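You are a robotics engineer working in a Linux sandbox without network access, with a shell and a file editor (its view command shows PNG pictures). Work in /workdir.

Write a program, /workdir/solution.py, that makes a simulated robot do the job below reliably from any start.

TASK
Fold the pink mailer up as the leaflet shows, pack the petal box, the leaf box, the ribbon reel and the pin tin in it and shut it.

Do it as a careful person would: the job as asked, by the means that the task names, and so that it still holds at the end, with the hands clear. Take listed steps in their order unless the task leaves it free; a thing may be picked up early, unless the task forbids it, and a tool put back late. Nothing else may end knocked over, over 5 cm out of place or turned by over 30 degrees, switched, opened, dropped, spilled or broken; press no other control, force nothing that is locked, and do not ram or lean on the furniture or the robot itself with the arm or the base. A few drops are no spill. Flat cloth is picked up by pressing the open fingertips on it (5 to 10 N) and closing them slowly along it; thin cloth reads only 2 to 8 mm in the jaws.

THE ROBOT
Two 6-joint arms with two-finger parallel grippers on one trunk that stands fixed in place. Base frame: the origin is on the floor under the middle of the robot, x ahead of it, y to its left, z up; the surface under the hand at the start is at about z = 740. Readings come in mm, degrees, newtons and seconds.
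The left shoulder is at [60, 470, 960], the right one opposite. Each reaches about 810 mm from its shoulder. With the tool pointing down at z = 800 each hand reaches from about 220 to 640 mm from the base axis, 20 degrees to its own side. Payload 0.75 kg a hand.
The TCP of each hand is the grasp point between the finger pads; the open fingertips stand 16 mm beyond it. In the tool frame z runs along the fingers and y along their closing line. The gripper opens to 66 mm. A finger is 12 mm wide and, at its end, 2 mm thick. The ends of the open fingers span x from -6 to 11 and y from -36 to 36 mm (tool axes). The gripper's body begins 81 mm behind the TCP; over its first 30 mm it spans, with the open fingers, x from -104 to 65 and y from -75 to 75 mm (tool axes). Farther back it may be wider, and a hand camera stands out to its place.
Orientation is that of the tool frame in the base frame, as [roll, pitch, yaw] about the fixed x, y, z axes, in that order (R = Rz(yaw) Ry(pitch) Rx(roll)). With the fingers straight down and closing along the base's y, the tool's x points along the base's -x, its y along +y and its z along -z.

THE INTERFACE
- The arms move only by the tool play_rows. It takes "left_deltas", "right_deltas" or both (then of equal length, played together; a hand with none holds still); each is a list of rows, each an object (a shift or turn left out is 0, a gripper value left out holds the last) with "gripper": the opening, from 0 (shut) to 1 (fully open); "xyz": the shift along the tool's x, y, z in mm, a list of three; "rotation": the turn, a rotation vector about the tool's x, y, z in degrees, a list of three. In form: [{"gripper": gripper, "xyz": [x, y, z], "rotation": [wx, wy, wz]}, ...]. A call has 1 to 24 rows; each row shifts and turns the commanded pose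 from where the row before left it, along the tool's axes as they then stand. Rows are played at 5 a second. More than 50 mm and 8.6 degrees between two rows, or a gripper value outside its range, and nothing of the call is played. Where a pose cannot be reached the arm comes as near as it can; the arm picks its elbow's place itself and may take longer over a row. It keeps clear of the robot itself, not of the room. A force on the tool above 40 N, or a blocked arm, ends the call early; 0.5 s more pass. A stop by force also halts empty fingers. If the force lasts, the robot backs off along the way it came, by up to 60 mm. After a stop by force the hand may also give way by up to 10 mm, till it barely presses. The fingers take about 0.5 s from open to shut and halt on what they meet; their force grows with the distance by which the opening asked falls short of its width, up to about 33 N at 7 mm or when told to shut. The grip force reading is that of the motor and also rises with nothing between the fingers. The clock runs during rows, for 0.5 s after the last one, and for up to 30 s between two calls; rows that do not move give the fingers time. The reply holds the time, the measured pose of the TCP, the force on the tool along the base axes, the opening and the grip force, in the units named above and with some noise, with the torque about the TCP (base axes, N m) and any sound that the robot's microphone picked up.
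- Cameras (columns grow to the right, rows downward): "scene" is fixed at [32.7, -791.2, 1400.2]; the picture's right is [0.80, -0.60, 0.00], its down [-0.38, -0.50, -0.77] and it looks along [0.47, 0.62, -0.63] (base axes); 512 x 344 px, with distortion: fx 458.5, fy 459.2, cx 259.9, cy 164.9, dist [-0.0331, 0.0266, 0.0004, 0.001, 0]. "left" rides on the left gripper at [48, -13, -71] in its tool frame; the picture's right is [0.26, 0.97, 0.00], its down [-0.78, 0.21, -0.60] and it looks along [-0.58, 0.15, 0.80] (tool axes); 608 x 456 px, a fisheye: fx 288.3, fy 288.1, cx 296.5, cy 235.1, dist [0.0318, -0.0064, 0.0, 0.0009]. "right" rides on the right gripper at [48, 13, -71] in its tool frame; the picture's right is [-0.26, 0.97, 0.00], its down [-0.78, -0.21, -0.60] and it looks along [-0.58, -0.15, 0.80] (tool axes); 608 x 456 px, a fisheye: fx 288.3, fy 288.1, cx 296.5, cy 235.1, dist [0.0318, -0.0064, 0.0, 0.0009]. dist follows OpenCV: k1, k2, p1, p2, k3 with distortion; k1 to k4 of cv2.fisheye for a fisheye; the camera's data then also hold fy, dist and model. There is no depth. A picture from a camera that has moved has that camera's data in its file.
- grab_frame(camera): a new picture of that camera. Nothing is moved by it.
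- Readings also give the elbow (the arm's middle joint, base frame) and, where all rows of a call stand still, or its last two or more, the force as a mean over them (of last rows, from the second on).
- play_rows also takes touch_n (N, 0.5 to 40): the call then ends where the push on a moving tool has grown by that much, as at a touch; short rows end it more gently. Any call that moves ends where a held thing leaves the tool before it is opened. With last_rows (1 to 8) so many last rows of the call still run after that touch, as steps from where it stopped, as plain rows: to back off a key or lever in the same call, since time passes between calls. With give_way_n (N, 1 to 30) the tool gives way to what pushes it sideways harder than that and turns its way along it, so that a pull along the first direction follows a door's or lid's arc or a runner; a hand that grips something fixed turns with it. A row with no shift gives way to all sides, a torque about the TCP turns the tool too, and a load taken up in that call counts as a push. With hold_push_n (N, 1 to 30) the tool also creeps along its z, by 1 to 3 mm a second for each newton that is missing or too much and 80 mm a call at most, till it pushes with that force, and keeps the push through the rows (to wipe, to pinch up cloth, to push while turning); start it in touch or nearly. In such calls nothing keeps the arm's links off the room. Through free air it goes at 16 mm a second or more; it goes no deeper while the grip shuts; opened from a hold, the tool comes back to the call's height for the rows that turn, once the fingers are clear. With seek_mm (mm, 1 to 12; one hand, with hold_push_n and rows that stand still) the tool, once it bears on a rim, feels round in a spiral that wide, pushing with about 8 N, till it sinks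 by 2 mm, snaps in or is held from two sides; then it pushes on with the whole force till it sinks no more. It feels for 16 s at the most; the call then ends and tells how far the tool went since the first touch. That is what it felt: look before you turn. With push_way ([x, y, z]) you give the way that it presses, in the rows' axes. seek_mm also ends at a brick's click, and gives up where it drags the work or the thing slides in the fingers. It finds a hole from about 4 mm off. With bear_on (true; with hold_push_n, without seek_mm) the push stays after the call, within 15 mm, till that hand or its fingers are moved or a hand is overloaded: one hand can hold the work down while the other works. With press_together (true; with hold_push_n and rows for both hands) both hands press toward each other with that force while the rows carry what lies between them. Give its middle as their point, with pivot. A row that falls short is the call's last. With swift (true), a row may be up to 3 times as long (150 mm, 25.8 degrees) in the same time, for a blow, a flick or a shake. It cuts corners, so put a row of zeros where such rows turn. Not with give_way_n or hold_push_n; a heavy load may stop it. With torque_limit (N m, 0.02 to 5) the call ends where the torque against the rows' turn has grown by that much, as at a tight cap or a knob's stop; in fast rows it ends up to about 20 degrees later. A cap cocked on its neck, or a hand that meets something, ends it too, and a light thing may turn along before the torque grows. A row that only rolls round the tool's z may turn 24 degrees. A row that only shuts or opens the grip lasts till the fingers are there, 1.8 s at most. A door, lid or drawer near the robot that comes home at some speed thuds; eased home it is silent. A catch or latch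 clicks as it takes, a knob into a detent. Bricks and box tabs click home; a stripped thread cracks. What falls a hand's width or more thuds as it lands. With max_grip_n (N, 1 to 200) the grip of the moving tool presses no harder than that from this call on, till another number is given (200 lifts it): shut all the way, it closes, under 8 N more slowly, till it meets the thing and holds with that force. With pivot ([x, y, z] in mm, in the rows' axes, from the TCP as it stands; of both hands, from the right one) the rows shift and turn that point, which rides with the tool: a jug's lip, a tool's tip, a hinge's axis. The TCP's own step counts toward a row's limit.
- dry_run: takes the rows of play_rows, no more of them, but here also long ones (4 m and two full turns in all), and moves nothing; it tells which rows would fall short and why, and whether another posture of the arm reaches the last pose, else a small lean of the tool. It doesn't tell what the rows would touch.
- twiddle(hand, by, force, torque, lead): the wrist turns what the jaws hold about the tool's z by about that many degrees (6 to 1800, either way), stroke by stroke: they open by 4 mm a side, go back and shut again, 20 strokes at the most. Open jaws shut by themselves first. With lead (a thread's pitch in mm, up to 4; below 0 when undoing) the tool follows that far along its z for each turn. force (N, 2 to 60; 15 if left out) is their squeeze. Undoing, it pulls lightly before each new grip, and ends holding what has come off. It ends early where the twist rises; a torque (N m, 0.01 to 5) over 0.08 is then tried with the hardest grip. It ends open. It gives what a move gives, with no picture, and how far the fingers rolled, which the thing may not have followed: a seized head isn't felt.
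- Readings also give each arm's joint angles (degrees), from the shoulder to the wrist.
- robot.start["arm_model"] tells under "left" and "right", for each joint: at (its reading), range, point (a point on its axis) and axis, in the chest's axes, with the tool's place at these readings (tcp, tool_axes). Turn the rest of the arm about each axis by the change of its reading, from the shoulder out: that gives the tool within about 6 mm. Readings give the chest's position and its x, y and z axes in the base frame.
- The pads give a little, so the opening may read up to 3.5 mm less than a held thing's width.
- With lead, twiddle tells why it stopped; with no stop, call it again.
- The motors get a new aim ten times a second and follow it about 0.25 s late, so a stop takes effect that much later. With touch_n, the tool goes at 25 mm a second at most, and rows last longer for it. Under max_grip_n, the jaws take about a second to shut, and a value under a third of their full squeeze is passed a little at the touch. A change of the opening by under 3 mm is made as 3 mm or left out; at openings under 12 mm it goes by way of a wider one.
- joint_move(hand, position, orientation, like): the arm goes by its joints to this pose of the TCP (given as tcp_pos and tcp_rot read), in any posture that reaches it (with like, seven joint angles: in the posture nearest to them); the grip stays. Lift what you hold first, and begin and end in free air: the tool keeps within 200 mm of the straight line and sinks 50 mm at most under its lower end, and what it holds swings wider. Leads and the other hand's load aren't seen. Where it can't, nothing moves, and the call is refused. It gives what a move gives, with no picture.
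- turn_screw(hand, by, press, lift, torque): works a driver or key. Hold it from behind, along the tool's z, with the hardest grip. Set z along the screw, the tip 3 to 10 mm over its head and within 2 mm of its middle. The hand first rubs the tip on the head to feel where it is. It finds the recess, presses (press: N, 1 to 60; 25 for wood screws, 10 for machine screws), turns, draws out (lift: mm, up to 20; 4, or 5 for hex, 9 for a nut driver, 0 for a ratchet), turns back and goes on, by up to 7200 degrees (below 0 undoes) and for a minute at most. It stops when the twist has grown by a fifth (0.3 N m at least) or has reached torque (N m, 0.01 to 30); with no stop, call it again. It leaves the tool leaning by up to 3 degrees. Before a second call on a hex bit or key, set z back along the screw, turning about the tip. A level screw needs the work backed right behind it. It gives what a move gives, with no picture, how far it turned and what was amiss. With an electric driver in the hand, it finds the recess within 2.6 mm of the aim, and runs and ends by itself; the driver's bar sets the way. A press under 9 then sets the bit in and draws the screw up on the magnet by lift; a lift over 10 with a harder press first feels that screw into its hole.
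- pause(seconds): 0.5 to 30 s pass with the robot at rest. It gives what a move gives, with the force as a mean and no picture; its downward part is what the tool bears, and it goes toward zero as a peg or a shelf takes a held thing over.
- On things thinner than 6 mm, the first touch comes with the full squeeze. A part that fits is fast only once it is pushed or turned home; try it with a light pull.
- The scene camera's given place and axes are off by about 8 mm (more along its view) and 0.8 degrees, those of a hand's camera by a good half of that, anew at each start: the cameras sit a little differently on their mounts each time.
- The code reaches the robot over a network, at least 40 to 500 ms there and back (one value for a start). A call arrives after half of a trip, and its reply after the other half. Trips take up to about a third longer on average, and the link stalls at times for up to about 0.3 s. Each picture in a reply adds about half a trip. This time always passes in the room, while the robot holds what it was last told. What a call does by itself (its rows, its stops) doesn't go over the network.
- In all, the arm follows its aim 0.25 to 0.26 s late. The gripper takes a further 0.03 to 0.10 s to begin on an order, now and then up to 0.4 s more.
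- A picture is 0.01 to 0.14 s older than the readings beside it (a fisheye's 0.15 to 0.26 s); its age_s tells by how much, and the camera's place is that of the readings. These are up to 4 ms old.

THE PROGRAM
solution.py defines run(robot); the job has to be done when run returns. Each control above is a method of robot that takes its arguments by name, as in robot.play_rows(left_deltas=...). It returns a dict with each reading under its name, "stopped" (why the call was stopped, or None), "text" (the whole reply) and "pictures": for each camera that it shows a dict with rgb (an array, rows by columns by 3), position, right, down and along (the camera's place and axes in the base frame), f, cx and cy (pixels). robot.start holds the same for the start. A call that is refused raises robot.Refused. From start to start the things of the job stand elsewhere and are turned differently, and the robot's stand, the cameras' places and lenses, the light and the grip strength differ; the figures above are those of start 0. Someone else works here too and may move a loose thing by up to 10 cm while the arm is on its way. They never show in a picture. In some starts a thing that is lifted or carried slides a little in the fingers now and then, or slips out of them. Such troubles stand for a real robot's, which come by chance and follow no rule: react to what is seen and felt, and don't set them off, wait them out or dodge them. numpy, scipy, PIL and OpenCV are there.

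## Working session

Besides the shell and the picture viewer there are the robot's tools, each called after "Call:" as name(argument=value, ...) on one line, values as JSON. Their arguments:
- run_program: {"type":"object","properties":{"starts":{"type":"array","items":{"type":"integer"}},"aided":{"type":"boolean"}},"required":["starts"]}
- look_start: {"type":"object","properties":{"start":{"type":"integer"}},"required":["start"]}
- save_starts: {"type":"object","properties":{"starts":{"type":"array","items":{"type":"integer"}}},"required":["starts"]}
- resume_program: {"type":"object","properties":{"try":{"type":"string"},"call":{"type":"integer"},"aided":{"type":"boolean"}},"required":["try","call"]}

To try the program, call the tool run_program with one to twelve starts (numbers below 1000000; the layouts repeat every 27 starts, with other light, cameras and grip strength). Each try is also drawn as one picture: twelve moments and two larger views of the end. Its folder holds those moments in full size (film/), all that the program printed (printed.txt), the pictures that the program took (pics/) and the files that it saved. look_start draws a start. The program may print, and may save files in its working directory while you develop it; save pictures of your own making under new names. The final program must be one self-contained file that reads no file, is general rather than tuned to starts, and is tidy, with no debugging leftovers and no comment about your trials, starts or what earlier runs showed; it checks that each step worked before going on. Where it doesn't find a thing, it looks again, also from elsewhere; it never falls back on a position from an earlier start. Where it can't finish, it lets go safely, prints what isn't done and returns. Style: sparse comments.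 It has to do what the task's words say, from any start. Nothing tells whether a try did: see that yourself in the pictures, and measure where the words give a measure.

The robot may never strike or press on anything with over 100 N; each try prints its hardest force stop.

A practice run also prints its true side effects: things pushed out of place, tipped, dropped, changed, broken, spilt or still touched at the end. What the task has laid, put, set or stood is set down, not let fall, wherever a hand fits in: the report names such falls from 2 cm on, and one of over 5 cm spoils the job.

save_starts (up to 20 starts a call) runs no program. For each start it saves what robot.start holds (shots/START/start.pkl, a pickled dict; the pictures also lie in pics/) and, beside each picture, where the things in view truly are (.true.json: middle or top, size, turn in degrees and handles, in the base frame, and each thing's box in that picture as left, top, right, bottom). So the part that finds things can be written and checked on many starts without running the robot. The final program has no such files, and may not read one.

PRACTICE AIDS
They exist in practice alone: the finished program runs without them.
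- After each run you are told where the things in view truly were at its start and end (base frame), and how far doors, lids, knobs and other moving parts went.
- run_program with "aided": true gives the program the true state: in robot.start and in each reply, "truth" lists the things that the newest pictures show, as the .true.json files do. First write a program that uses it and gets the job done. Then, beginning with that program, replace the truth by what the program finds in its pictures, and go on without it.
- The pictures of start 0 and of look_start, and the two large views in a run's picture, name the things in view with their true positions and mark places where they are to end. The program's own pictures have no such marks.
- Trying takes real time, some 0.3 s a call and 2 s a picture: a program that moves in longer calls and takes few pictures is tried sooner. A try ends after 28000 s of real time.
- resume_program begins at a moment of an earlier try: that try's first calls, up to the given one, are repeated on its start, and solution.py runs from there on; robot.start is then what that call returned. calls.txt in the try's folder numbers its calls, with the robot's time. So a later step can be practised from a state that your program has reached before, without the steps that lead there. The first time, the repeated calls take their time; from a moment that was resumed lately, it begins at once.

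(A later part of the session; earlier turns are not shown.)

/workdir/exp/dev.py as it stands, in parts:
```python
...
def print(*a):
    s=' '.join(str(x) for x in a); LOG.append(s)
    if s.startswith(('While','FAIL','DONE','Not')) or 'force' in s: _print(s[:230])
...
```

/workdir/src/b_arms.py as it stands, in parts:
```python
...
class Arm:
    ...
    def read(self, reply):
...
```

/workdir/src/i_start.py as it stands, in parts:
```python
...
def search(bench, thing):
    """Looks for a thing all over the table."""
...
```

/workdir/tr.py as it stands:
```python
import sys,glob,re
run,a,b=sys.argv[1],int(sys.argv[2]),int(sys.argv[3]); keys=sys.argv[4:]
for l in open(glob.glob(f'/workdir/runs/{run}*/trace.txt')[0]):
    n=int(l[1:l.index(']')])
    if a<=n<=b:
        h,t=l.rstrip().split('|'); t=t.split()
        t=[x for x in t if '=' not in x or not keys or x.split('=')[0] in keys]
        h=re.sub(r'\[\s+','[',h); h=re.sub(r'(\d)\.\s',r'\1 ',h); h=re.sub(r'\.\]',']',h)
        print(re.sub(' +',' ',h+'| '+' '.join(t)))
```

```bash
cd /workdir; cat src/l_pack.py src/m_lid.py src/z_run.py src/h_folds.py; cat t6.py; cat build.py
```

```text
# ---------------------------------------------------------------- packing

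def at_station(bench):
    return near(bench.mailer, BOX_STATION, 22, 12)


def slide_back(bench):
    """Slides the mailer by a side wall to where both arms reach into it."""
    body, mailer = bench.body, bench.mailer
    arm = max(bench.arms, key=lambda arm: ease(arm, [side_pinch(mailer, arm, 32)]))
    bench.park(bench.other(arm))
    hold_side(bench, arm, 32)
    body.stay(arm, 2, push=NO_PUSH)
    body.play({arm: arm.line([side_pinch(Mailer(*place), arm, 34) for place in slide(mailer.place, BOX_STATION, 5)], 40)})
    mailer.state.update(zip(POSE, BOX_STATION))
    body.settle(arm)
    bench.let_go(arm, 30)
    bench.expect(shift=12, turn=6)
    bench.look(arm)


def seen_inside(bench, arm, thing):
    """Looks for the thing in the mailer, first from above its spot and then from above the middle."""
    mailer, base = bench.mailer, thing.base
    thing.place = vec(*mailer.at(*thing.spot)[:2], mailer.state['yaw'] + 90)
    for spot, bases in ((thing.spot, [base]), ((0, 0), [base, CARD, CARD + 18])):
        bench.travel(arm, *mailer.hand_pose((*spot, 120), (0, 0), (0, 1)), OPEN)
        camera = bench.body.picture(arm.hand)
        for thing.base in bases:
            if sight(bench, thing, [camera], 130):
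                thing.spot = mailer.local(thing.middle())[:2]
                return True
    thing.base = base
    return False


def put_in(bench, arm, thing, below, beside):
    """Stands a box on the mailer's floor or a round thing on a box."""
    body, mailer, s, (start, turn) = bench.body, bench.mailer, -arm.side, arm.target()
    if below:
        (x, y), base = np.clip(below.spot, (-35, -8), (35, 14)), below.base + below.height
    else:
        side = -np.sign(beside.spot[0]) if beside else s
        x, y, base = side * (47 - 0.375 * thing.width), 3, CARD
    R, over = frame(-EZ, x=mailer.R[:, 1]), CARD + WALL_H + 7 + GRASP_Z
    body.play({arm: arm.line(low_way(arm, mailer.at(s * 215, y, CARRY_Z), R), 90)}, free=True)
    if holds(arm, thing):
        body.play({arm: arm.line([(mailer.at(s * 175, y, CARRY_Z), R), (mailer.at(s * 145, y, over), R)], 70)}, free=True)
    if not holds(arm, thing):
        bench.let_go(arm, OPEN, EZ * 60)
        return search(bench, thing)
    body.move(arm, mailer.at(x, y, over), speed=70, free=True)
    body.settle(arm, within=2)
    if holds(arm, thing) and (bench.moved(arm) or not lower(bench, arm, TABLE + base + GRASP_Z + 9)):
        body.move(arm, mailer.at(x, y, over), speed=50)
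        body.play({arm: arm.line(low_way(arm, vec(*start[:2], TABLE + over), turn), 90)}, free=True)
        raise Failed('the way into the mailer is not clear')
    stands = holds(arm, thing) and set_down(bench, arm, thing, TABLE + base + GRASP_Z, 7)
    thing.spot, thing.base = vec(x, y), base
    body.move(arm, mailer.at(x, y, 120), grip=OPEN, max_grip_n=200)
    bench.expect(shift=3, turn=2)
    bench.look(arm)
    if not at_station(bench):
        slide_back(bench)
        bench.park(bench.other(arm))
    if not seen_inside(bench, arm, thing) and not stands:
        thing.base = 0.0
        search(bench, thing)


def pack(bench):
    petals, leaves, reel, tin = bench.things
    bench.work_through(
        ('slide the mailer back', partial(at_station, bench), partial(slide_back, bench)),
        *((f'pack the {thing.name}', lambda thing=thing: thing.base > 0, partial(carry, bench, put_in, thing, below, beside))
          for thing, below, beside in ((petals, None, None), (leaves, None, petals), (reel, petals, None), (tin, leaves, None))))


# ---------------------------------------------------------------- the lid

LID_HINGE, FLAP_HINGE = HALF_W + WALL_H, HALF_W + WALL_H + LID_L


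def astride(mailer, arm, a, b):
    """The pose with one fingertip at a and the other at b, the wrist leaning to the arm's side."""
    y, side = unit(a - b), -arm.side * mailer.R[:, 0]
    up = np.cross(side, y)
    z = -(up * np.sign(up[2]) * cos(25) + side * sin(25))
    x = np.cross(y, z)
    return (a + b) / 2, frame(z, x=x * np.sign(x @ side))


def swing_lid(bench, arm, angle, push=None):
    crease, (p, R), start = Crease(bench.mailer, 'lid', 0), arm.target(), bench.mailer.state['lid']
    turns = [rot(crease.axis * t) for t in np.linspace(0, angle - start, 7)[1:]]
    bench.body.play({arm: arm.line([(crease.origin + turn @ (p - crease.origin), turn @ R) for turn in turns], 30, push=push)}, rest=2)
    bench.expect({'lid': (angle, 4), 'back': (None, 1.5), 'flap': (None, 3)})


def take_lid(bench, arm):
    """Pinches the lid from the side, over its flat wing, and stands it upright."""
    body, s = bench.body, -arm.side
    R, p = bench.mailer.frames()['lid']
    p, R = R @ vec(52 * s, LID_HINGE + 38, 0) + p, frame(-R @ vec(s * cos(25), sin(25), 0), x=-R[:, 1])
    bench.park(bench.other(arm))
    bench.approach(arm, (p, R), -R[:, 2] * 90, -R[:, 2] * 80, 50)
    body.move(arm, p, speed=50)
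    body.stay(arm, 4, grip=0)
    if arm.width < 0.8:
        raise Failed('the lid was missed')
    swing_lid(bench, arm, 8, -6 * EZ)
    bench.holder = arm


def open_fork(bench, arm):
    """Lets go of the lid and its folded wing, leaving the finger behind the lid where it is."""
    p, R = arm.target()
    inward = bench.mailer.frames()['lid'][0][:, 2]
    bench.body.stay(arm, 2, push=NO_PUSH)
    bench.body.play({arm: arm.follow([((p + inward * 26, R), OPEN, NO_PUSH)], 30)})
    bench.let_go(arm, OPEN, back=55)
    bench.expect({arm.hand + ' wing': (102, 12)})


def pinch_wing(bench, arm):
    """Folds a wing flat on the lid with one finger while the other stays behind the lid, and keeps hold of both."""
    body, mailer, name = bench.body, bench.mailer, arm.hand + ' wing'
    crease, start = Crease(mailer, name, LID_HINGE + 62), mailer.state[name] - 30
    upward = mailer.frames()['lid'][0][:, 1]
    R = frame(-crease.out * cos(22) - upward * sin(22), x=upward)

    def station(t):
        p = crease.at(t, np.interp(t, (30, 80), (35, 32)), 2.5)
        width = max(0, (p - crease.origin) @ crease.up + 4)
        return (p - crease.up * width / 2, R), width, crease.ray(t + 90) * np.interp(t, (-20, 10, 90, 130, 165), (1, 2.5, 3.5, 3, 0))

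    pose, width, _ = station(start)
    bench.approach(arm, pose, -R[:, 2] * 45, -R[:, 2] * 20, width, 2)
    body.play({arm: arm.follow([station(t) for t in np.linspace(start, 165, 17)], 40)}, rest=2)
    body.stay(arm, 4, grip=0)
    bench.expect({name: (172, 0.5)})
    if not 3.8 < arm.width < 10:
        if arm.width < 0.8:
            bench.let_go(arm, 0)
        else:
            open_fork(bench, arm)
        bench.expect({name: (50, 40)})
        bench.look(arm, name, 'lid', focus=(0, 40))
        return False
    body.stay(arm, 3, push=-6 * EZ)
    return True


def take_over_lid(bench, arm):
    """Has this hand hold the lid by its folded wing, and the other hand let go."""
    other, state = bench.other(arm), bench.mailer.state
    if not bench.holder and state[other.hand + ' wing'] < 35:
        take_lid(bench, other)
        bench.look(arm, 'lid', focus=(0, 40))
    if bench.holder is not arm and pinch_wing(bench, arm):
        if bench.holder:
            bench.let_go(other, 40, back=90)
        bench.holder = arm
        bench.expect({'lid': (None, 3), other.hand + ' wing': (None, 3)})
        bench.look(other, 'lid', focus=(0, 40))


def fold_far_wing(bench, arm):
    take_over_lid(bench, bench.other(arm))
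    if bench.holder is bench.other(arm) and pinch_wing(bench, arm):
        bench.body.pause(3)
        open_fork(bench, arm)
        swing_lid(bench, bench.holder, 25)
        bench.look(arm, 'lid', arm.hand + ' wing', focus=(0, 20))


def fold_flap(bench, arm):
    take_over_lid(bench, bench.other(arm))
    if bench.holder is not bench.other(arm):
        return
    if bench.mailer.state['lid'] < 18:
        swing_lid(bench, bench.holder, 25)
        bench.look(arm, 'lid', focus=(0, 20))
    body, crease, start = bench.body, Crease(bench.mailer, 'flap', 0), bench.mailer.state['flap'] - 30
    R = astride(bench.mailer, arm, crease.at(107, 34, 1.4), crease.at(180, 34, -1.4))[1]
    inward = R[:, 1] * np.sign(R[:, 1] @ crease.up)

    def station(t, force):
        width = np.interp(t, (60, 107), (56, 50))
        return (crease.at(t, np.interp(t, (30, 90), (39, 34)), 1.4) - inward * width / 2, R), width, crease.ray(t + 90) * force

    bench.approach(arm, station(start, 0)[0], -R[:, 2] * 45, -R[:, 2] * 20, 56)
    body.play({arm: arm.follow([station(t, np.interp(t, (-20, 10, 90), (1, 3.5, 5))) for t in np.linspace(start, 118, 9)], 40)}, rest=2)
    body.play({arm: arm.follow([station(t, 0) for t in (90, 70, 50, 35)], 40)})
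    body.move(arm, arm.target()[0] - R[:, 2] * 45)
    bench.expect({'flap': (61, 25), 'lid': (None, 4)})
    bench.look(arm, 'flap', focus=(0, 20))


def backstop(mailer, arm, gap=0):
    """The shut fingertips behind the back wall, the hand low at the side, clear of the lid."""
    s = -arm.side
    R = frame(-mailer.R @ vec(s * sin(52) * cos(24), sin(24), cos(52) * cos(24)), y=mailer.R[:, 1])
    return mailer.at(27 * s, HALF_W + 4.5 + gap, 36), R if R[2, 0] < 0 else R * (-1, -1, 1)


def straddle(mailer, arm, lid, flap):
    """The pose and opening with one fingertip on the flap and the other on the lid, when these stand at such angles."""
    crease = Crease(mailer, 'lid', 12 * arm.side)
    R, p = mailer.frames(lid=lid, flap=flap)['flap']
    front = R @ vec(12 * arm.side, FLAP_HINGE + 34, -1.6) + p
    way, normal = crease.ray(np.clip(lid + flap / 2 - 90, 0, 26) - 90), crease.ray(lid - 90)
    width = np.clip((crease.at(lid, 0, 1.6) - front) @ normal / (way @ normal), 44 if lid < 35 else 20, OPEN)
    return astride(mailer, arm, front, front + way * width), float(width)


def closing_path(mailer):
    lid, flap = mailer.state['lid'], mailer.state['flap']
    path = ((20, 72), (32, 90), (42, 108), (50, 114), (57, 114), (63, 114), (67, 113), (70, 110))
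    return [(lid, flap)] + [(max(a, min(lid, 55)), b) for a, b in path if b > flap]


def closing_ease(mailer, arm, other):
    return min(ease(other, [backstop(mailer, other, gap) for gap in (15, 0)], 0),
               ease(arm, [straddle(mailer, arm, *angles)[0] for angles in closing_path(mailer)]) + 8)


def check_lid(bench, arm):
    """A shut lid lies below the tops of the walls, so it is shut unless it shows above them."""
    cameras = bench.look(arm, 'lid', views=LOW_VIEWS + VIEWS)
    if bench.mailer.state['lid'] > 74:
        scan(bench.mailer, 'lid', 91.5, 6, np.arange(75.5, 92, 2), lambda frames: sum(overlap(frames, camera) for camera in cameras))


def tuck(bench):
    """Steers the flap behind the front wall with two fingertips while the other hand backs the mailer."""
    body, mailer = bench.body, bench.mailer
    if bench.holder:
        other = bench.holder
        bench.park(bench.other(other))
        open_fork(bench, other)
        bench.expect({'lid': (8, 8), 'flap': (None, 4)}, 12, 6)
        bench.look(other, 'lid', focus=(0, 20))
    arm = max(bench.arms, key=lambda arm: closing_ease(mailer, arm, bench.other(arm)))
    other = bench.other(arm)
    bench.park(arm)
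    p, R = backstop(mailer, other)
    bench.approach(other, (p, R), mailer.R[:, 1] * 14 - R[:, 2] * 30, mailer.R[:, 1] * 12, 0)
    body.move(other, p, speed=25)
    bench.expect({'lid': (None, 3), 'flap': (None, 3)})
    bench.look(arm, 'lid', 'flap', focus=(0, 10))
    body.move(other, *backstop(mailer, other), speed=25)
    path, crease = closing_path(mailer), Crease(mailer, 'lid', 12 * arm.side)
    pose, width = straddle(mailer, arm, *path[0])
    bench.approach(arm, pose, EZ * 40, EZ * 12, width)
    for angles in path:
        body.play({arm: arm.follow([(*straddle(mailer, arm, *angles), arm.push)], 30)}, rest=1)
        body.insist(arm, other)
    p, R = arm.target()
    radius = norm(crease.plane(p + R[:, 1] * np.sign(R[:, 1] @ mailer.R[:, 1]) * arm.grip / 2))
    for lid, tilt in ((75, 22), (80, 15), (86, 5), (92, 0)):
        rear = crease.at(lid, radius, 1.8)
        pose = astride(mailer, arm, rear + crease.ray(tilt + 90) * 60, rear)
        body.play({arm: arm.follow([(pose, 60, -4 * EZ)], 25), other: other.stay(2, push=NO_PUSH)}, rest=1)
    body.stay(arm, 4, push=-12 * EZ)
    body.pause(10)
    bench.let_go(arm, 60, EZ * 50)
    bench.expect({'lid': (85, 20), 'flap': (88, 12), 'back': (91, 1)}, 10, 5)
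    bench.let_go(other, 0, mailer.R[:, 1] * 10 - other.target()[1][:, 2] * 40)
    bench.park(other)
    check_lid(bench, arm)


def press_lid(bench, arm):
    R, p = bench.mailer.frames()['lid']
    p, R = R @ vec(0, FLAP_HINGE - 15, -1.4) + p, bench.mailer.R @ leaning((-15 * arm.side, 0), (arm.side, 0))
    bench.park(bench.other(arm))
    bench.press(arm, p, R, 4)
    bench.body.move(arm, vec(*p[:2], TABLE + WALL_H - 1), speed=20, push=-12 * EZ)
    bench.body.pause(10)
    bench.let_go(arm, 0, EZ * 50)
    bench.expect({'lid': (88, 8)})
    check_lid(bench, arm)


def shut_lid(bench):
    state, left, right = bench.mailer.state, bench.left, bench.right
    wings = 'lid', 'left wing', 'right wing'
    bench.work_through(
        ('slide the mailer back', lambda: at_station(bench) or state['lid'] > -20, partial(slide_back, bench)),
        ('fold the right wing', lambda: state['right wing'] > 92 or state['lid'] > 70, partial(take_over_lid, bench, right), *wings),
        ('fold the left wing', lambda: state['left wing'] > 92 or state['lid'] > 70, partial(fold_far_wing, bench, left), *wings),
        ('fold the flap', lambda: state['flap'] > 45, partial(fold_flap, bench, left), 'lid', 'flap'),
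        ('tuck in the flap', lambda: state['lid'] > 74, partial(tuck, bench), 'lid', 'flap'),
        ('press the lid shut', lambda: state['lid'] > 87.5, partial(press_lid, bench, left), 'lid'))


# ---------------------------------------------------------------- the job

STAGES = survey, clear_table, raise_walls, build_sides, pack, shut_lid


def withdraw(bench):
    if bench.table:
        bench.back_off()
        for arm in bench.arms:
            bench.park(arm)


def run(robot):
    bench = Bench(robot)
    for stages in (STAGES, [withdraw]):
        try:
            for stage in stages:
                stage(bench)
        except (Failed, robot.Refused) as failure:
            print(f'Not done: {failure}.')


# ---------------------------------------------------------------- folding

class Crease:
    """The plane across a crease at one place along it. Angles count from the panel's flat position."""

    def __init__(self, mailer, name, along, camera=1):
        parent, point, axis = PANELS[name][:3]
        R, p = mailer.frames()[parent]
        self.origin = R @ (vec(*point, 0) + np.abs(axis) * along) + p
        self.axis, self.up = R @ axis, R[:, 2]
        self.out = np.cross(self.up, self.axis)
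        self.camera = self.axis * camera

    def ray(self, angle):
        return self.out * cos(angle) + self.up * sin(angle)

    def at(self, angle, radius, under=0.0):
        return self.origin + self.ray(angle) * radius + self.ray(angle - 90) * under

    def plane(self, p):
        return vec((p - self.origin) @ self.out, (p - self.origin) @ self.up)

    def tool(self, angle):
        return frame(-self.ray(angle), x=self.camera)

    def outer_finger(self, p, angle, width):
        """The pose, with the wrist toward that angle, that has the outer fingertip at p."""
        return p + self.ray(angle + 90) * width / 2, self.tool(angle)


def ease(arm, poses, width=OPEN):
    """How far the arm stays from its limits along these poses; below zero it cannot follow them."""
    least, q = 40.0, None
    for pose in poses:
        q = arm.joints_for(*pose, q)
        if q is None:
            return -50.0
        least = min(least, (q - LOW).min() - 8, (HIGH - q).min() - 8, q[2] - 30, q[4] - 14, plate_gap(arm, q, width))
    return least
import glob,re,sys
for f in sorted(glob.glob('/workdir/runs/05[789]*/trace.txt')+glob.glob('/workdir/runs/06*/trace.txt')):
    run=f.split('/')[-2]
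    if len(sys.argv)>1 and not any(run.startswith(a) for a in sys.argv[1:]): continue
    L=open(f).read().split('\n'); log=open(f.replace('trace','log')).read()
    clicks={int(n):c.count('click') for n,c in re.findall(r"\[(\d+)\] \{[^\n]*'heard': '([^']*)'",log)}
    out=''
    for i,l in enumerate(L):
        if '>seat:' in l and 'roll' in l or 'roll>go' in l and '>seat:' in L[i+1]:
            n=int(l[1:l.index(']')]); h=re.search(r' ([lr]) p\[',l)[1]; H=h.upper()
            if 'roll>go' in l: print(out) if out else 0; out=f'{run[:3]}_{run[9:]:2} {h} '
            g=lambda k:(re.search(f' {H}{k}=(-?\\d+)',l) or [0,'?'])[1]
            out+=f" w{float(re.search(r' w([0-9.]+)',l)[1]):.0f}:{g('o')}/{g('t')}/{g('i')}"+'*'*clicks.get(n,0)
    if out: print(out)
import sys, glob, base64, pickle
src=''.join(open(f).read() for f in sorted(glob.glob('/workdir/src/[a-z]_*.py')))
if len(sys.argv)>1:
    src+=open('/workdir/exp/dev.py').read()
    for a in sys.argv[1:]:
        if a=='dev': continue
        if ':' in a and a[0].isdigit():
            run,n=a.split(':'); ck=pickle.load(open(glob.glob(f'/workdir/runs/{run}*/cks.pkl')[0],'rb'))[int(n)]
            src+='\nCK=%r\n'%base64.b64encode(ck).decode()
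        elif '=' in a: src+='\n'+a+'\n'
        else: src+='\n'+open(a).read()
compile(src,'solution.py','exec'); open('/workdir/solution.py','w').write(src)
```

```bash
cd /workdir; cat exp/dev.py; cat src/b_arms.py; ls runs | tail -20
```

```text
# ---- development harness
import pickle, base64, zlib, io, time as _time, traceback, sys as _sys, types as _types
np.set_printoptions(precision=1, suppress=True, linewidth=200)
LONG={'front':'front wall','back':'back wall','lid':'lid','flap':'tuck flap'}; SHORT={'front':'F','back':'B','lid':'L','flap':'T'}
for _s in HANDS:
    for _k,(_v,_w) in {'front ear':('front ear','fe'),'back ear':('back ear','be'),'outer':('outer wall','o'),'top':('wall top','t'),'inner':('inner wall','i'),'wing':('lid wing','w')}.items():
        LONG[_s+' '+_k]=_s+' '+_v; SHORT[_s+' '+_k]=_s[0].upper()+_w
LOG=[]; _print=print
def print(*a):
    s=' '.join(str(x) for x in a); LOG.append(s)
    if s.startswith(('While','FAIL','DONE','Not')) or 'force' in s: _print(s[:230])
DUMP=[]; TRACE=[]; VERBOSE=set()
class Counted:
    def __init__(s, robot, n=0):
        s._r=robot; s.n=n; s.start=robot.start; s.Refused=robot.Refused; s.truth={}; s.t=0; s.note(robot.start)
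    def note(s, r):
        s.t=r.get('time_s',s.t)
        for t in r.get('truth') or []: s.truth[t['name'].replace('pink mailer ','')]={**t,'n':s.n}
    def __getattr__(s, name):
        if name.startswith('_'): raise AttributeError(name)
        def call(**kw):
            r=getattr(s._r,name)(**kw); s.n+=1; s.note(r)
            extra={k:v for k,v in r.items() if (not k.startswith(('left','right','chest')) or 'reach' in k) and k not in ('text','time_s','truth','pictures','taken','stops so far') and v}
            if extra: print('     [%d]'%s.n, str(extra)[:200])
            return r
        return call
def tline(robot):
    T=robot.truth; m=T.get('pink mailer')
    return ('' if m is None else "M%.0f,%.0f,%.0f %.0f t%.0f "%(*m['centre'],m['yaw'],m['tilt']))+' '.join("%s=%.0f"%(SHORT[k],T[v]["now"]) for k,v in LONG.items() if v in T and T[v]['n']==robot.n and abs(T[v]['now'])>2)
def callers():
    f=_sys._getframe(2); out=[]
    while f: out.append((f.f_code.co_name,f.f_lineno)); f=f.f_back
    return [o for o in out if o[0] not in ('move','stay','<lambda>','play','_play_')]
_play=Body.play
def _play_(body,plans,*a,**k):
    try: return _play(body,plans,*a,**k)
    finally:
        c=callers(); m=BENCH[0].mailer; s=''
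        for arm in plans:
            p,t=arm.pose()[0],arm.target()[0]; f=(lambda v:v) if m is None else (lambda v:v@m.R)
            s+=f" {arm.hand[0]} p{p if m is None else m.local(p)} e{f(p-t)} F{f(arm.force).round()} w{arm.width}"
        TRACE.append(f"[{body.robot.n}] {c[1][0]}>{c[0][0]}:{c[0][1]}{s} | {tline(body.robot)}")
Body.play=_play_
_picture=Body.picture
def _picture_(body,name):
    c=_picture(body,name); c.n=body.robot.n; c.hand=name; return c
Body.picture=_picture_
def cdump(c):
    if hasattr(c,'arm'):
        k=Camera.__new__(Camera); c.arm.place_camera(k,c.q); return dict(n=c.n,hand=c.hand,q=c.q,p=k.p,R=k.R)
    return dict(n=c.n,hand=c.hand,p=c.p,R=c.R)
def compare(bench):
    T=bench.body.robot.truth; st=bench.mailer.state; m=T.get('pink mailer'); n=bench.body.robot.n
    s='M %.0f,%.0f %.0f'%tuple(bench.mailer.place)
    if m: s+=' (%+.1f %+.1f %+.1f z%.0f t%.0f)'%(st['x']-m['centre'][0],st['y']-m['centre'][1],wrap(st['yaw']-m['yaw']),m['centre'][2]-741,m['tilt'])
    for k,v in LONG.items():
        t=T.get(v,{}).get('now')
        if abs(st[k])>1.5 or t is not None and abs(t)>1.5:
            s+=' %s=%.0f'%(SHORT[k],st[k])+('' if t is None or abs(st[k]-t)<2.5 else '(%.0f%s)'%(t,'' if T[v]['n']==n else '?'))+('~' if bench.doubt[k]>2.5 else '')
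    return s
_study=Bench.study; FITS=[]
def _study_(bench,cameras,prior,spreads):
    r=_study(bench,cameras,prior,spreads); FITS.append(round(r[0],2))
    DUMP.append(dict(kind='look',n=bench.body.robot.n,cams=[cdump(c) for c in cameras],prior=dict(prior),spreads=dict(spreads),result=r,truth=dict(bench.body.robot.truth))); return r
Bench.study=_study_
_look=Bench.look
def _look_(bench,arm,*a,**k):
    FITS.clear()
    try: return _look(bench,arm,*a,**k)
    finally: print(f'   [{bench.body.robot.n}] {bench.body.robot.t:.0f}s {callers()[0][0]} {arm.hand[0]} {FITS}',compare(bench))
Bench.look=_look_
_sight=sight
def sight(bench,thing,cameras,*a,**k):
    before=None if thing.place is None else thing.place.copy(); r=_sight(bench,thing,cameras,*a,**k); t=bench.body.robot.truth.get(thing.name)
    DUMP.append(dict(kind='sight',n=bench.body.robot.n,cams=[cdump(c) for c in cameras],name=thing.name,before=before,base=thing.base,result=(r,thing.place),truth=dict(bench.body.robot.truth),mailer=dict(bench.mailer.state)))
    e='' if t is None else ' true %s'%vec(*t['centre'],t['yaw']) if not r else ' err %s z%.0f t%.0f'%(vec(*(thing.place[:2]-t['centre'][:2]),0 if thing.round else wrap(thing.place[2]-t['yaw'],180)),t['centre'][2],t['tilt'])
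    print(f'   [{bench.body.robot.n}] {callers()[0][0]} {thing.name} {r} {thing.place}{e}'); return r
_mismatch=mismatch
def mismatch(frames,camera):
    r=_mismatch(frames,camera); bench=BENCH[0]; who=[c[0] for c in callers() if c[0] not in ('moved','approach','press')][0]
    DUMP.append(dict(kind='check',n=camera.n,cams=[cdump(camera)],who=who,result=r,mailer=dict(bench.mailer.state),truth=dict(bench.body.robot.truth)))
    if r>0.03: print(f'   [{camera.n}] check {who} {r:.3f}')
    return r
_attempt=Bench.attempt
def _attempt_(bench,what,*a):
    save(bench); print(f'[{bench.body.robot.n}] {bench.body.robot.t:.0f}s {what}')
    if what in STOP: raise SystemError('stopped before '+what)
    return _attempt(bench,what,*a)
Bench.attempt=_attempt_; STOP=(); PREP=None
CKS={}; BENCH=[None]; STAGE=[0]
def save(bench):
    body=bench.body; r=body.robot; reply=body.reply; body.robot=None; body.reply={k:v for k,v in reply.items() if k not in ('pictures','truth')}
    CKS[r.n]=zlib.compress(pickle.dumps((r.n,r.truth,bench,STAGE[0]))); body.robot=r; body.reply=reply
CLASSES=('Body','Arm','Mailer','Camera','Thing','Droop','Bench','Table')
class _U(pickle.Unpickler):
    def find_class(s, mod, name):
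        return globals()[name] if name in CLASSES else super().find_class(mod,name)
def restore(robot):
    n,truth,bench,stage=_U(io.BytesIO(zlib.decompress(base64.b64decode(CK)))).load(); body=bench.body
    body.robot=Counted(robot,n); body.robot.truth={**truth,**body.robot.truth}
    return bench,stage
_m=_sys.modules.setdefault('devmod',_types.ModuleType('devmod'))
for _c in CLASSES: globals()[_c].__module__='devmod'; setattr(_m,_c,globals()[_c])
LAST=99
def run(robot):
    bench,stage=restore(robot) if 'CK' in globals() else (Bench(Counted(robot)),0)
    BENCH[0]=bench; t0=_time.time()
    try:
        if PREP: PREP(bench)
        for STAGE[0] in range(stage,min(LAST+1,len(STAGES))):
            STAGES[STAGE[0]](bench)
            if STAGE[0]==0: print(compare(bench),'edge',bench.table.edge,'ends',bench.table.ends[14:-14:10],'offsets',bench.left.offset,bench.right.offset)
        print('DONE')
    except Exception as e:
        print('FAIL',repr(e),' '.join(f'{f.name}:{f.lineno}' for f in traceback.extract_tb(e.__traceback__)))
    try:
        STAGE[0]+=1; save(bench); STAGE[0]-=1
        if LAST>9 and not STOP: withdraw(bench)
    finally:
        print(f'[{bench.body.robot.n}] {bench.body.robot.t:.0f}s real {_time.time()-t0:.0f}s cpu {_time.process_time():.0f}',tline(bench.body.robot))
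        pickle.dump(DUMP,open('dump.pkl','wb')); pickle.dump(CKS,open('cks.pkl','wb')); open('trace.txt','w').write('\n'.join(TRACE)); open('log.txt','w').write('\n'.join(LOG)+'\n')
        steps=[l.split('s ',1)[1] for l in LOG if l.startswith('[') and ' real ' not in l]
        _print('repeats',{s:steps.count(s) for s in steps if steps.count(s)>1+('front wall' in s)},'clicks',bench.body.clicks)


# ---------------------------------------------------------------- arms

TIP = vec(3.4, 0, 16)
OPEN = 66.0
STIFFNESS = vec(60, 265, 227, 10, 37, 10.4)


def read_pose(reply, hand):
    return vec(*reply[hand + '_tcp_pos']), Rotation.from_euler('xyz', reply[hand + '_tcp_rot'], degrees=True).as_matrix()


class Droop:
    """Learns how far each joint rests from its command: a constant, gravity, friction and a local remainder."""

    def __init__(self):
        self.x = np.array([[0] * 6, [0, 0.6, 0.4, 0, 0, 0], [0.3, 0.47, 0.33, 0.2, 0.05, 0.2], [0] * 6], float).T
        self.P = np.array([np.diag(vec(0.15, a, 0.15, 0.12) ** 2) for a in (0.01, 0.2, 0.25, 1, 0.6, 1)])

    @staticmethod
    def terms(hand, q, lag):
        p, R = forward(hand, q)
        lever = -jacobian(hand, q, p + R @ vec(-20, 0, -110))[2] / 300
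        return np.stack([np.ones(6), lever, -lag, np.ones(6)], 1)

    def forget(self, turn):
        keep = np.exp(-np.abs(turn).max() / 10)
        self.x[:, 3] *= keep
        self.P[:, 3] *= keep
        self.P[:, :, 3] *= keep
        self.P[:, 3, 3] += (1 - keep ** 2) * 0.12 ** 2

    def learn(self, terms, miss, valid):
        for j in np.flatnonzero(valid & (np.abs(miss) < 1.5)):
            self.P[j, 3, 3] += 0.05 ** 2
            gain = self.P[j] @ terms[j] / (terms[j] @ self.P[j] @ terms[j] + 0.05 ** 2)
            self.x[j] += gain * miss[j]
            self.P[j] -= np.outer(gain, terms[j] @ self.P[j])


class Arm:
    """One arm. Its poses are those of the point between the fingertips, corrected by the calibration."""

    def __init__(self, hand, start):
        self.hand, self.side = hand, SIDE[hand]
        self.offset = np.zeros(6)
        self.adrift = True
        self.read(start)
        camera = Camera(start['pictures'][hand])
        p, R = self.reading
        self.mount = R.T @ (camera.p - p), R.T @ camera.R
        self.droop = Droop()
        self.grip = self.width
        self.anchor(self.reading)

    def read(self, reply):
        self.reading = read_pose(reply, self.hand)
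        rough = np.delete(np.array(reply[self.hand + '_joint angles'], float), 2)
        p, R = forward(self.hand, rough)
        J = jacobian(self.hand, rough) * np.r_[[np.pi / 180] * 3, 1, 1, 1][:, None]
        weight = vec(10, 10, 10, 25, 25, 25)
        miss = np.r_[self.reading[0] - p, rotvec(self.reading[1] @ R.T)]
        A = J * weight[:, None]
        self.q = rough + np.linalg.solve(A.T @ A + np.eye(6) * 25 ** 2, A.T @ (miss * weight))
        self.width = reply[self.hand + '_grip_width']
        self.force = vec(*reply[self.hand + '_ft_force'])

    def anchor(self, pose):
        self.command = pose
        self.aim = self.q.copy()
        self.lag = np.zeros(6)
        self.push = np.zeros(3)
        self.lever = 0.0

    def sag(self, q):
        return (Droop.terms(self.hand, q, self.lag) * self.droop.x).sum(1)

    def learn(self, before):
        miss = self.q - self.aim
        dragged = ((self.q - before) * self.lag > 0.06) | (miss * self.lag < 0)
        self.droop.learn(Droop.terms(self.hand, self.aim, self.lag), miss, dragged & (np.abs(self.lag) > 0.95))

    def pose_at(self, q):
        p, R = forward(self.hand, q + self.offset)
        return p + R @ TIP, R

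    def pose(self):
        return self.pose_at(self.q)

    def target(self):
        return self.pose_at(self.aim)

    def joints_for(self, p, R, near=None):
        q = inverse(self.hand, p - R @ TIP, R, None if near is None else near + self.offset)
        if q is None:
            return None
        q = q - self.offset
        return q if (q > LOW + 3).all() and (q < HIGH - 3).all() and q[2] > 22 else None

    def place_camera(self, camera, q):
        p, R = forward(self.hand, q + self.offset)
        camera.p, camera.R = p + R @ self.mount[0], R @ self.mount[1]
        camera.slip, camera.play = np.zeros(6), vec(1.2, 1.2, 1.2, 0.35, 0.35, 0.35)

    def command_for(self, q, push):
        """The pose to ask for to get to joints q: ahead of them by the joints' friction and by the push wanted."""
        self.lag = np.clip(self.lag + (q - self.aim) / 0.12, -1, 1)
        self.droop.forget(q - self.aim)
        self.aim, self.push = q, push
        p, R = self.pose_at(q)
        torque = jacobian(self.hand, q, p + R[:, 1] * self.lever)[:3].T @ push / 1000
        return forward(self.hand, q - self.sag(q) + np.degrees(torque / STIFFNESS))

    def row(self, pose, grip):
        (p0, R0), (p, R) = self.command, pose
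        row = {'xyz': (R0.T @ (p - p0)).tolist(), 'rotation': rotvec(R0.T @ R).tolist()}
        if abs(grip - self.grip) > 0.01:
            row['gripper'] = float(np.clip(grip / OPEN, 0, 1))
        self.command, self.grip = pose, grip
        return row

    def line(self, poses, speed=100, grip=None, push=None):
        """Steps of 0.2 s along straight lines through the poses."""
        steps, q, a = [], self.aim, self.target()
        for b in poses:
            b = np.asarray(b[0], float), a[1] if b[1] is None else b[1]
            n = max(norm(b[0] - a[0]) / (0.2 * speed), norm(rotvec(a[1].T @ b[1])) / min(6.5, 1.5 + 0.05 * speed))
            n, t = max(1, int(np.ceil(n - 0.01))), 0.0
            while t < 1 - 1e-6:
                dt = min(1 / n, 1 - t)
                while True:
                    new = self.joints_for(*blend(a, b, t + dt), q)
                    if new is None:
                        raise Failed(f'the {self.hand} arm cannot reach {np.round(b[0])}')
                    if np.abs(new - q).max() < 11 or dt < 0.02 / n:
                        break
                    dt /= 2
                q, t = new, t + dt
                steps.append(q)
            a = b
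        last = ([self.aim] + steps)[-2]
        if np.abs(q - last).max() > 0.5:
            steps[-1:] = [last + (q - last) * t for t in (0.6, 0.88, 1)]
        return self.dress(steps, grip, push)

    def follow(self, stations, speed=45):
        """Steps through stations of pose, opening and push, all three changing evenly."""
        steps, (a, grip, push), q = [], (self.target(), self.grip, self.push), self.aim
        for b, new_grip, new_push in stations:
            n = max(1, int(np.ceil(max(norm(b[0] - a[0]) / (0.2 * speed), norm(rotvec(a[1].T @ b[1])) / 4, abs(new_grip - grip) / 8))))
            for t in np.arange(1, n + 1) / n:
                q = self.joints_for(*blend(a, b, t), q)
                if q is None:
                    raise Failed(f'the {self.hand} arm cannot reach {np.round(b[0])}')
                steps.append((q, grip + (new_grip - grip) * t, push + (new_push - push) * t))
            a, grip, push = b, new_grip, new_push
        return steps

    def swing(self, goal, speed=150, grip=None):
        """Steps along a straight line in the joints."""
        path = [self.pose_at(self.aim + (goal - self.aim) * t) for t in np.linspace(0, 1, 13)]
        n = max(max(norm(b[0] - a[0]) / (0.2 * speed), norm(rotvec(a[1].T @ b[1])) / 6.5) for a, b in zip(path, path[1:]))
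        n = max(1, int(np.ceil(max(n * 12, np.abs(goal - self.aim).max() / 10))))
        share = np.r_[np.arange(1, n), n - 0.4, n - 0.12, n] / n
        return self.dress([self.aim + (goal - self.aim) * t for t in share], grip, None)

    def dress(self, steps, grip, push):
        push = self.push if push is None else np.asarray(push, float)
        return [(q, self.grip if grip is None else grip, self.push + (push - self.push) * (i + 1) / len(steps))
                for i, q in enumerate(steps)]

    def stay(self, n=1, grip=None, push=None):
        return self.dress([self.aim] * n, grip, push)


class Body:
    """Both arms and the cameras."""

    def __init__(self, robot):
        self.robot = robot
        self.arms = {hand: Arm(hand, robot.start) for hand in HANDS}
        self.left, self.right = self.arms['left'], self.arms['right']
        self.reply, self.clicks = robot.start, 0

    def take(self, reply):
        self.reply = reply
        self.clicks += str(reply.get('heard', '')).count('click')
        for arm in self.arms.values():
            arm.read(reply)

    def command(self, arm, pose, like):
        angles = Rotation.from_matrix(pose[1]).as_euler('xyz', degrees=True)
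        try:
            self.take(self.robot.joint_move(hand=arm.hand, position=pose[0].tolist(), orientation=angles.tolist(),
                                            like=np.insert(like, 2, 0).tolist()))
        except self.robot.Refused as refusal:
            raise Failed(f'a move was refused: {refusal}') from None
        arm.command = pose

    def resume(self, arm, pose):
        try:
            self.command(arm, pose, arm.q)
        except Failed:
            arm.command, arm.adrift = arm.reading, True

    def jump(self, arm, q):
        self.command(arm, forward(arm.hand, q), q)
        arm.anchor(arm.command)
        arm.adrift = False

    def play(self, plans, rest=0, free=False, **options):
        """Plays the arms' steps together. Free moves, which touch nothing, teach the droop."""
        before, aims = {arm: arm.q for arm in plans}, []
        for i in range(max(len(steps) for steps in plans.values()) + rest):
            steps = {arm: steps[min(i, len(steps) - 1)] for arm, steps in plans.items()}
            aims.append({arm: (arm.command_for(q, push), grip) for arm, (q, grip, push) in steps.items()})
        while aims:
            rows, done = {arm: [] for arm in aims[0]}, []
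            for aim in aims:
                legs = {arm: (arm.command, pose) for arm, (pose, _) in aim.items()}
                parts = 1 + int(max(max(norm(b[0] - a[0]) / 49, norm(rotvec(a[1].T @ b[1])) / 8.4) for a, b in legs.values()))
                if len(done) + parts > 24:
                    break
                done += [done[-1] + 1 if done else 1] * parts
                for arm, (a, b) in legs.items():
                    rows[arm] += [arm.row(blend(a, b, (k + 1) / parts), aim[arm][1]) for k in range(parts)]
            idle = [arm for arm in self.arms.values() if arm not in plans]
            self.take(self.robot.play_rows(**{arm.hand + '_deltas': r for arm, r in rows.items()}, **options))
            stop = self.reply['stopped'] or ''
            if 'left the tool' in stop:
                # A stop sets both arms' commands to where the arms are, so they are given their commands anew.
                aims = aims[done[int(stop.split()[3]) - 1] - 1:]
                aims = [{**{arm: (arm.command, arm.grip) for arm in idle}, **aim} for aim in aims]
                for arm in idle:
                    self.resume(arm, arm.reading)
                for arm in plans:
                    self.resume(arm, aims[0][arm][0])
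                    arm.grip = -1.0
                aims = aims[1:] or aims
            elif stop or any('out of reach' in key for key in self.reply):
                for arm in self.arms.values() if stop else plans:
                    arm.anchor(arm.reading)
                    arm.adrift = True
                raise Failed(f'a move ended early: {stop or "out of reach"}')
            else:
                aims = aims[done[-1]:]
        for arm in plans if free else ():
            if not arm.adrift and norm(arm.force) < 18:
                arm.learn(before[arm])

    def move(self, arm, p, R=None, speed=100, grip=None, push=None, **options):
        self.play({arm: arm.line([(p, R)], speed, grip, push)}, **options)

    def stay(self, arm, rows, grip=None, push=None, **options):
        self.play({arm: arm.stay(rows, grip, push)}, **options)

    def pause(self, seconds):
        self.take(self.robot.pause(seconds=seconds))

    def settle(self, *arms, within=1.2, tries=4):
        """Works off what the joints' friction has left of the way to the target."""
        for _ in range(tries):
            plans = {}
            for arm in arms:
                if norm(arm.pose()[0] - arm.target()[0]) < within or norm(arm.force) > 18:
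                    continue
                miss = arm.aim - arm.q
                lever = np.linalg.norm(jacobian(arm.hand, arm.q)[:3], axis=0) * np.pi / 180
                off = np.abs(miss) * np.maximum(lever, 1) > 0.4 * within
                arm.lag = np.where(off, np.sign(miss), arm.lag)
                plans[arm] = arm.stay(1)
            if not plans:
                break
            self.play(plans, free=True)

    def insist(self, *arms, within=1.5, most=7, tries=2):
        """Pushes harder, within a limit, where a load keeps the fingertips from their target."""
        for _ in range(tries):
            plans = {}
            for arm in arms:
                miss = arm.target()[0] - arm.pose()[0]
                if norm(miss) > within:
                    J = jacobian(arm.hand, arm.aim, arm.target()[0])[:3]
                    push = arm.push + 0.7 * np.linalg.solve(J @ (J / STIFFNESS).T / 1000 + 0.3 * np.eye(3), miss)
                    plans[arm] = arm.stay(2, push=push * min(1, most / norm(push)))
            if not plans:
                break
            self.play(plans)

    def picture(self, name):
        camera = Camera(self.robot.grab_frame(camera=name)['pictures'][name])
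        if name in self.arms:
            camera.arm, camera.q = self.arms[name], self.arms[name].q.copy()
            camera.arm.place_camera(camera, camera.q)
        return camera
059_start13
059_start14
059_start15
059_start19
059_start21
059_start22
059_start23
059_start24
059_start25
059_start26
059_start3
059_start8
060_start1
060_start15
060_start17
060_start19
060_start20
060_start26
060_start6
060_start8
```

```bash
cd /workdir; cat > t6.py <<'E'
import glob,re,sys
for f in sorted(glob.glob('/workdir/runs/0[6-9]*/trace.txt')):
    run=f.split('/')[-2]
    if len(sys.argv)>1 and not any(run.startswith(a) for a in sys.argv[1:]): continue
    L=open(f).read().split('\n'); log=open(f.replace('trace','log')).read()
    clicks={int(n):c.count('click') for n,c in re.findall(r"\[(\d+)\] \{[^\n]*'heard': '([^']*)'",log)}
    out=''
    for i,l in enumerate(L[:-1]):
        last='roll>go' in l and 'roll>go' not in L[i+1]
        n=int(l[1:l.index(']')])
        if 'lock>seat:' in l or last or out and n in clicks and 'press' in l:
            h=re.search(r' ([lr]) p\[',l)[1]; H=h.upper()
            if last: print(out) if out else 0; out=f'{run[:3]}_{run[9:]:2} [{n}] {h} '
            g=lambda k:(re.search(f' {H}{k}=(-?\\d+)',l) or [0,'?'])[1]
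            out+=f" {'P' if 'press' in l else ''}w{float(re.search(r' w([0-9.]+)',l)[1]):.0f}:{g('o')}/{g('t')}/{g('i')}"+'*'*clicks.get(n,0)
    if out: print(out)
E
python3 t6.py 060; python3 tr.py 060_start19 296 325 | cut -c1-260
```

```text
060_1  [274] l  w17:89/86/79 w15:89/80/88 w10:90/70/110 w13:90/80/101** w9:90/80/101
060_1  [330] r  w17:89/87/77 w16:89/85/81 w10:90/74/106 w12:90/80/100** w8:90/80/100
060_15 [249] l  w9:90/70/110 w9:90/70/110 w11:90/80/101** w9:90/80/101
060_15 [304] r  w17:89/83/84 w15:89/77/93 w10:90/80/101** w8:90/80/101
060_17 [313] l  w11:90/76/103 w8:90/78/103 w11:90/80/100** w8:90/80/100
060_17 [373] r  w13:89/72/101 w8:90/69/111 w10:90/80/101** w8:90/80/101
060_19 [252] r  w18:89/87/77 w14:89/77/93 w10:90/70/110 w13:90/80/101** w9:90/80/101
060_19 [308] l  w18:89/92/70 w18:89/89/74 w20:91/83/80 w13:90/70/110 w15:90/79/102 w8:90/70/110
060_20 [276] l  w11:90/70/108 w8:90/76/104 w10:90/81/100** w8:90/81/100
060_20 [337] r  w12:90/78/101 w8:90/79/102 w10:90/81/100** w8:90/81/100
060_26 [272] l  w12:90/70/108 w8:90/74/106 w10:90/81/99** w8:90/81/100
060_26 [330] r  w16:89/83/83 w14:89/78/92 w10:90/81/100** w8:90/80/100
060_6  [319] r  w13:89/72/101 w8:90/69/111 w10:90/81/100** w8:90/80/100
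060_6  [377] l  w11:90/71/106 w8:90/75/106 w10:90/81/100** w8:90/81/100
060_8  [315] r  w13:89/73/100 w8:90/69/111 w10:90/80/101** w8:90/80/101
060_8  [372] l  w16:89/86/79 w8:90/69/111 w10:90/80/100** w8:90/80/100
[297] travel>swing:1223 l p[-224 -0.8 39.4] e[-0.7 -0.8 -2 ] F[1 2 3] w0.0 | M362,1,741 -90 t0 F=89 B=88 Rfe=90 Rbe=90 Ro=90 Rt=82 Ri=98
[298] roll>approach:1237 l p[-218.9 -1.4 4.7] e[-0.6 -1.4 0.3] F[-2 -3 4] w0.0 | M362,1,741 -90 t0 F=89 B=88 Rfe=90 Rbe=90 Ro=90 Rt=82 Ri=98
[299] lock>roll:1960 r p[84.2 -2.3 22.4] e[1.1 -1.9 -1 ] F[1 -1 5] w8.4 | M362,1,741 -90 t0 F=89 B=88 Rfe=90 Rbe=90 Ro=90 Rt=82 Ri=98
[300] lock>roll:1961 r p[85 -1.8 45.4] e[1.9 -1.5 -3 ] F[-7 6 -4] w8.4 | M362,2,769 -90 t3 F=89 B=88 Rfe=90 Rbe=90 Ro=90 Rt=82 Ri=98
[301] lock>roll:1962 l p[-181.6 1 22.4] e[-3.3 1 -1 ] F[-1 2 -5] w0.0 | M364,-2,769 -89 t3 F=89 B=88 Lo=7 Lt=4 Li=4 Rfe=90 Rbe=90 Ro=90 Rt=82 Ri=98
[302] lock>roll:1963 r p[86.8 -0.8 22.4] e[3.7 -0.4 -1 ] F[7 -5 4] w8.4 | M363,-1,744 -90 t1 F=89 B=88 Lo=15 Lt=8 Li=7 Rfe=90 Rbe=90 Ro=90 Rt=82 Ri=98
[303] lock>roll:1964 r p[86.3 -0.5 22 ] e[3.2 -0.2 -1.4] F[7 -4 14] w8.4 | M363,0,743 -90 t1 F=89 B=88 Lo=16 Lt=9 Li=8 Rfe=90 Rbe=90 Ro=90 Rt=82 Ri=98
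[304] roll>go:1955 l p[-109.4 -0.7 93.4] e[2.7 -0.7 3.1] F[-5 -5 2] w0.0 | M364,0,743 -90 t1 B=88 Lfe=102 Lbe=102 Lo=72 Lt=7 Li=6 Rfe=90 Rbe=90 Ro=90 Rt=82 Ri=98
[305] roll>go:1955 l p[-85.1 -1.1 83.2] e[2.6 -1.1 2.4] F[-6 -4 3] w19.6 | M364,0,742 -90 t0 Lfe=102 Lbe=102 Lo=91 Lt=11 Li=9 Rfe=90 Rbe=90 Ro=90 Rt=82 Ri=98
[306] roll>go:1955 l p[-64.7 -1.8 42.3] e[2.6 -1.8 0.9] F[-9 -6 2] w48.4 | M364,0,741 -90 t0 F=89 Lfe=102 Lbe=102 Lo=91 Lt=96 Li=11 Rfe=90 Rbe=90 Ro=90 Rt=82 Ri=98
[307] roll>go:1955 l p[-76.2 1.4 24.8] e[1.1 1.4 3.4] F[8 4 1] w24.8 | M364,-1,741 -90 t0 B=89 Lfe=94 Lbe=94 Lo=91 Lt=99 Li=53 Rfe=90 Rbe=90 Ro=90 Rt=82 Ri=98
[308] roll>go:1955 l p[-80 1.3 24.7] e[4.2 1.3 3.3] F[8 6 -2] w18.4 | M364,0,741 -90 t0 B=89 Lfe=89 Lbe=89 Lo=89 Lt=92 Li=70 Rfe=90 Rbe=90 Ro=90 Rt=82 Ri=98
[309] lock>seat:1982 l p[-80.5 1.2 24.8] e[3.7 1.2 3.4] F[9 5 3] w17.6 | M364,0,741 -90 t0 B=89 Lfe=89 Lbe=89 Lo=89 Lt=89 Li=74 Rfe=90 Rbe=90 Ro=90 Rt=82 Ri=98
[310] seat>let_go:1257 r p[85.6 -0.2 22.1] e[2.5 0.1 -1.3] F[5 -3 1] w8.4 | M364,0,741 -90 t0 B=89 Lfe=89 Lbe=89 Lo=89 Lt=89 Li=74 Rfe=90 Rbe=90 Ro=90 Rt=82 Ri=98
[311] seat>let_go:1259 r p[83.4 1.5 21.9] e[0.3 1.9 -1.5] F[-2 2 1] w30.4 | M364,0,741 -90 t0 B=89 Lfe=89 Lbe=89 Lo=89 Lt=89 Li=74 Rfe=90 Rbe=90 Ro=90 Rt=82 Ri=97
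[312] seat>let_go:1261 r p[85.1 -0 81 ] e[1.9 0.3 -2.4] F[0 -0 -4] w30.4 | M364,1,741 -90 t0 B=89 Lfe=89 Lbe=89 Lo=89 Lt=89 Li=74 Rfe=90 Rbe=90 Ro=90 Rt=82 Ri=97
[313] park>swing:1223 r p[370.3 -49.8 211.6] e[2.9 1.6 1.6] F[-3 5 1] w30.4 | M364,1,741 -90 t0 F=89 B=89 L=-53 Lfe=89 Lbe=89 Lo=89 Lt=89 Li=74 Rt=82 Ri=97
[314] lock>seat:1989 l p[-82.5 1.2 24 ] e[1.7 1.2 3.6] F[-7 -4 12] w20.4 | M364,2,741 -90 t0 F=89 B=89 L=-53 Lfe=95 Lbe=95 Lo=91 Lt=83 Li=80 Rt=82 Ri=97
[315] lock>seat:1989 l p[-82.1 1.7 23 ] e[2.1 1.7 2.6] F[-9 -5 12] w13.2 | M365,-5,741 -90 t0 F=89 B=89 L=-53 Lfe=90 Lbe=90 Lo=90 Lt=70 Li=110 Rt=82 Ri=97
[316] lock>seat:1989 l p[-82.4 1.7 22.3] e[1.8 1.7 1.9] F[-7 -3 11] w15.2 | M365,-5,741 -90 t0 F=89 B=89 L=-53 Lfe=90 Lbe=90 Lo=90 Lt=79 Li=102 Rt=82 Ri=97
[317] lock>seat:1990 l p[-83.2 -0.5 21.5] e[1 -0.5 0.1] F[7 4 4] w8.4 | M362,-2,742 -90 t0 F=89 B=89 L=-53 Lfe=90 Lbe=90 Lo=90 Lt=70 Li=110 Rt=82 Ri=97
[318] seat>let_go:1257 l p[-83.9 -1 21.8] e[0.3 -1 0.4] F[6 4 -3] w8.4 | M362,-1,742 -90 t0 F=89 B=89 L=-53 Lfe=90 Lbe=90 Lo=90 Lt=69 Li=111 Rt=82 Ri=97
[319] seat>let_go:1259 l p[-83.9 -1.1 22.2] e[0.3 -1.1 0.8] F[6 4 -3] w30.4 | M362,6,742 -90 t0 F=89 B=89 L=-53 Lfe=90 Lbe=90 Lo=87 Lt=68 Li=85 Rt=82 Ri=97
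[320] seat>let_go:1261 l p[-84.9 -0.7 79.4] e[-0.7 -0.7 -2 ] F[-1 -1 -4] w30.4 | M351,15,776 -91 t23 F=89 B=89 L=-54 Lfe=89 Lbe=89 Lo=86 Lt=64 Li=78 Rt=82 Ri=97
[321] look>swing:1223 l p[-129.2 -25.2 136.3] e[0.7 0.4 1.3] F[5 5 -1] w66.0 | M348,0,782 -79 t49 F=89 B=89 L=-54 Lfe=89 Lbe=89 Lo=50 Lt=53 Li=63 Rfe=90 Rt=82
[323] look>swing:1223 l p[-139.2 -0.4 109.8] e[0.8 0.1 -0.2] F[0 1 2] w66.0 | M348,0,782 -79 t49 F=89 B=89 L=-54 Lfe=89 Lbe=89 Lo=50 Lt=53 Li=63 Rt=82
[325] look>swing:1223 l p[-118.8 -90.9 132.2] e[0.9 -0.4 2.2] F[4 5 -2] w66.0 | M348,0,782 -79 t49 F=89 B=89 Lfe=89 Lbe=89 Lo=50 Lt=53 Li=63 Rfe=90 Ri=97
```

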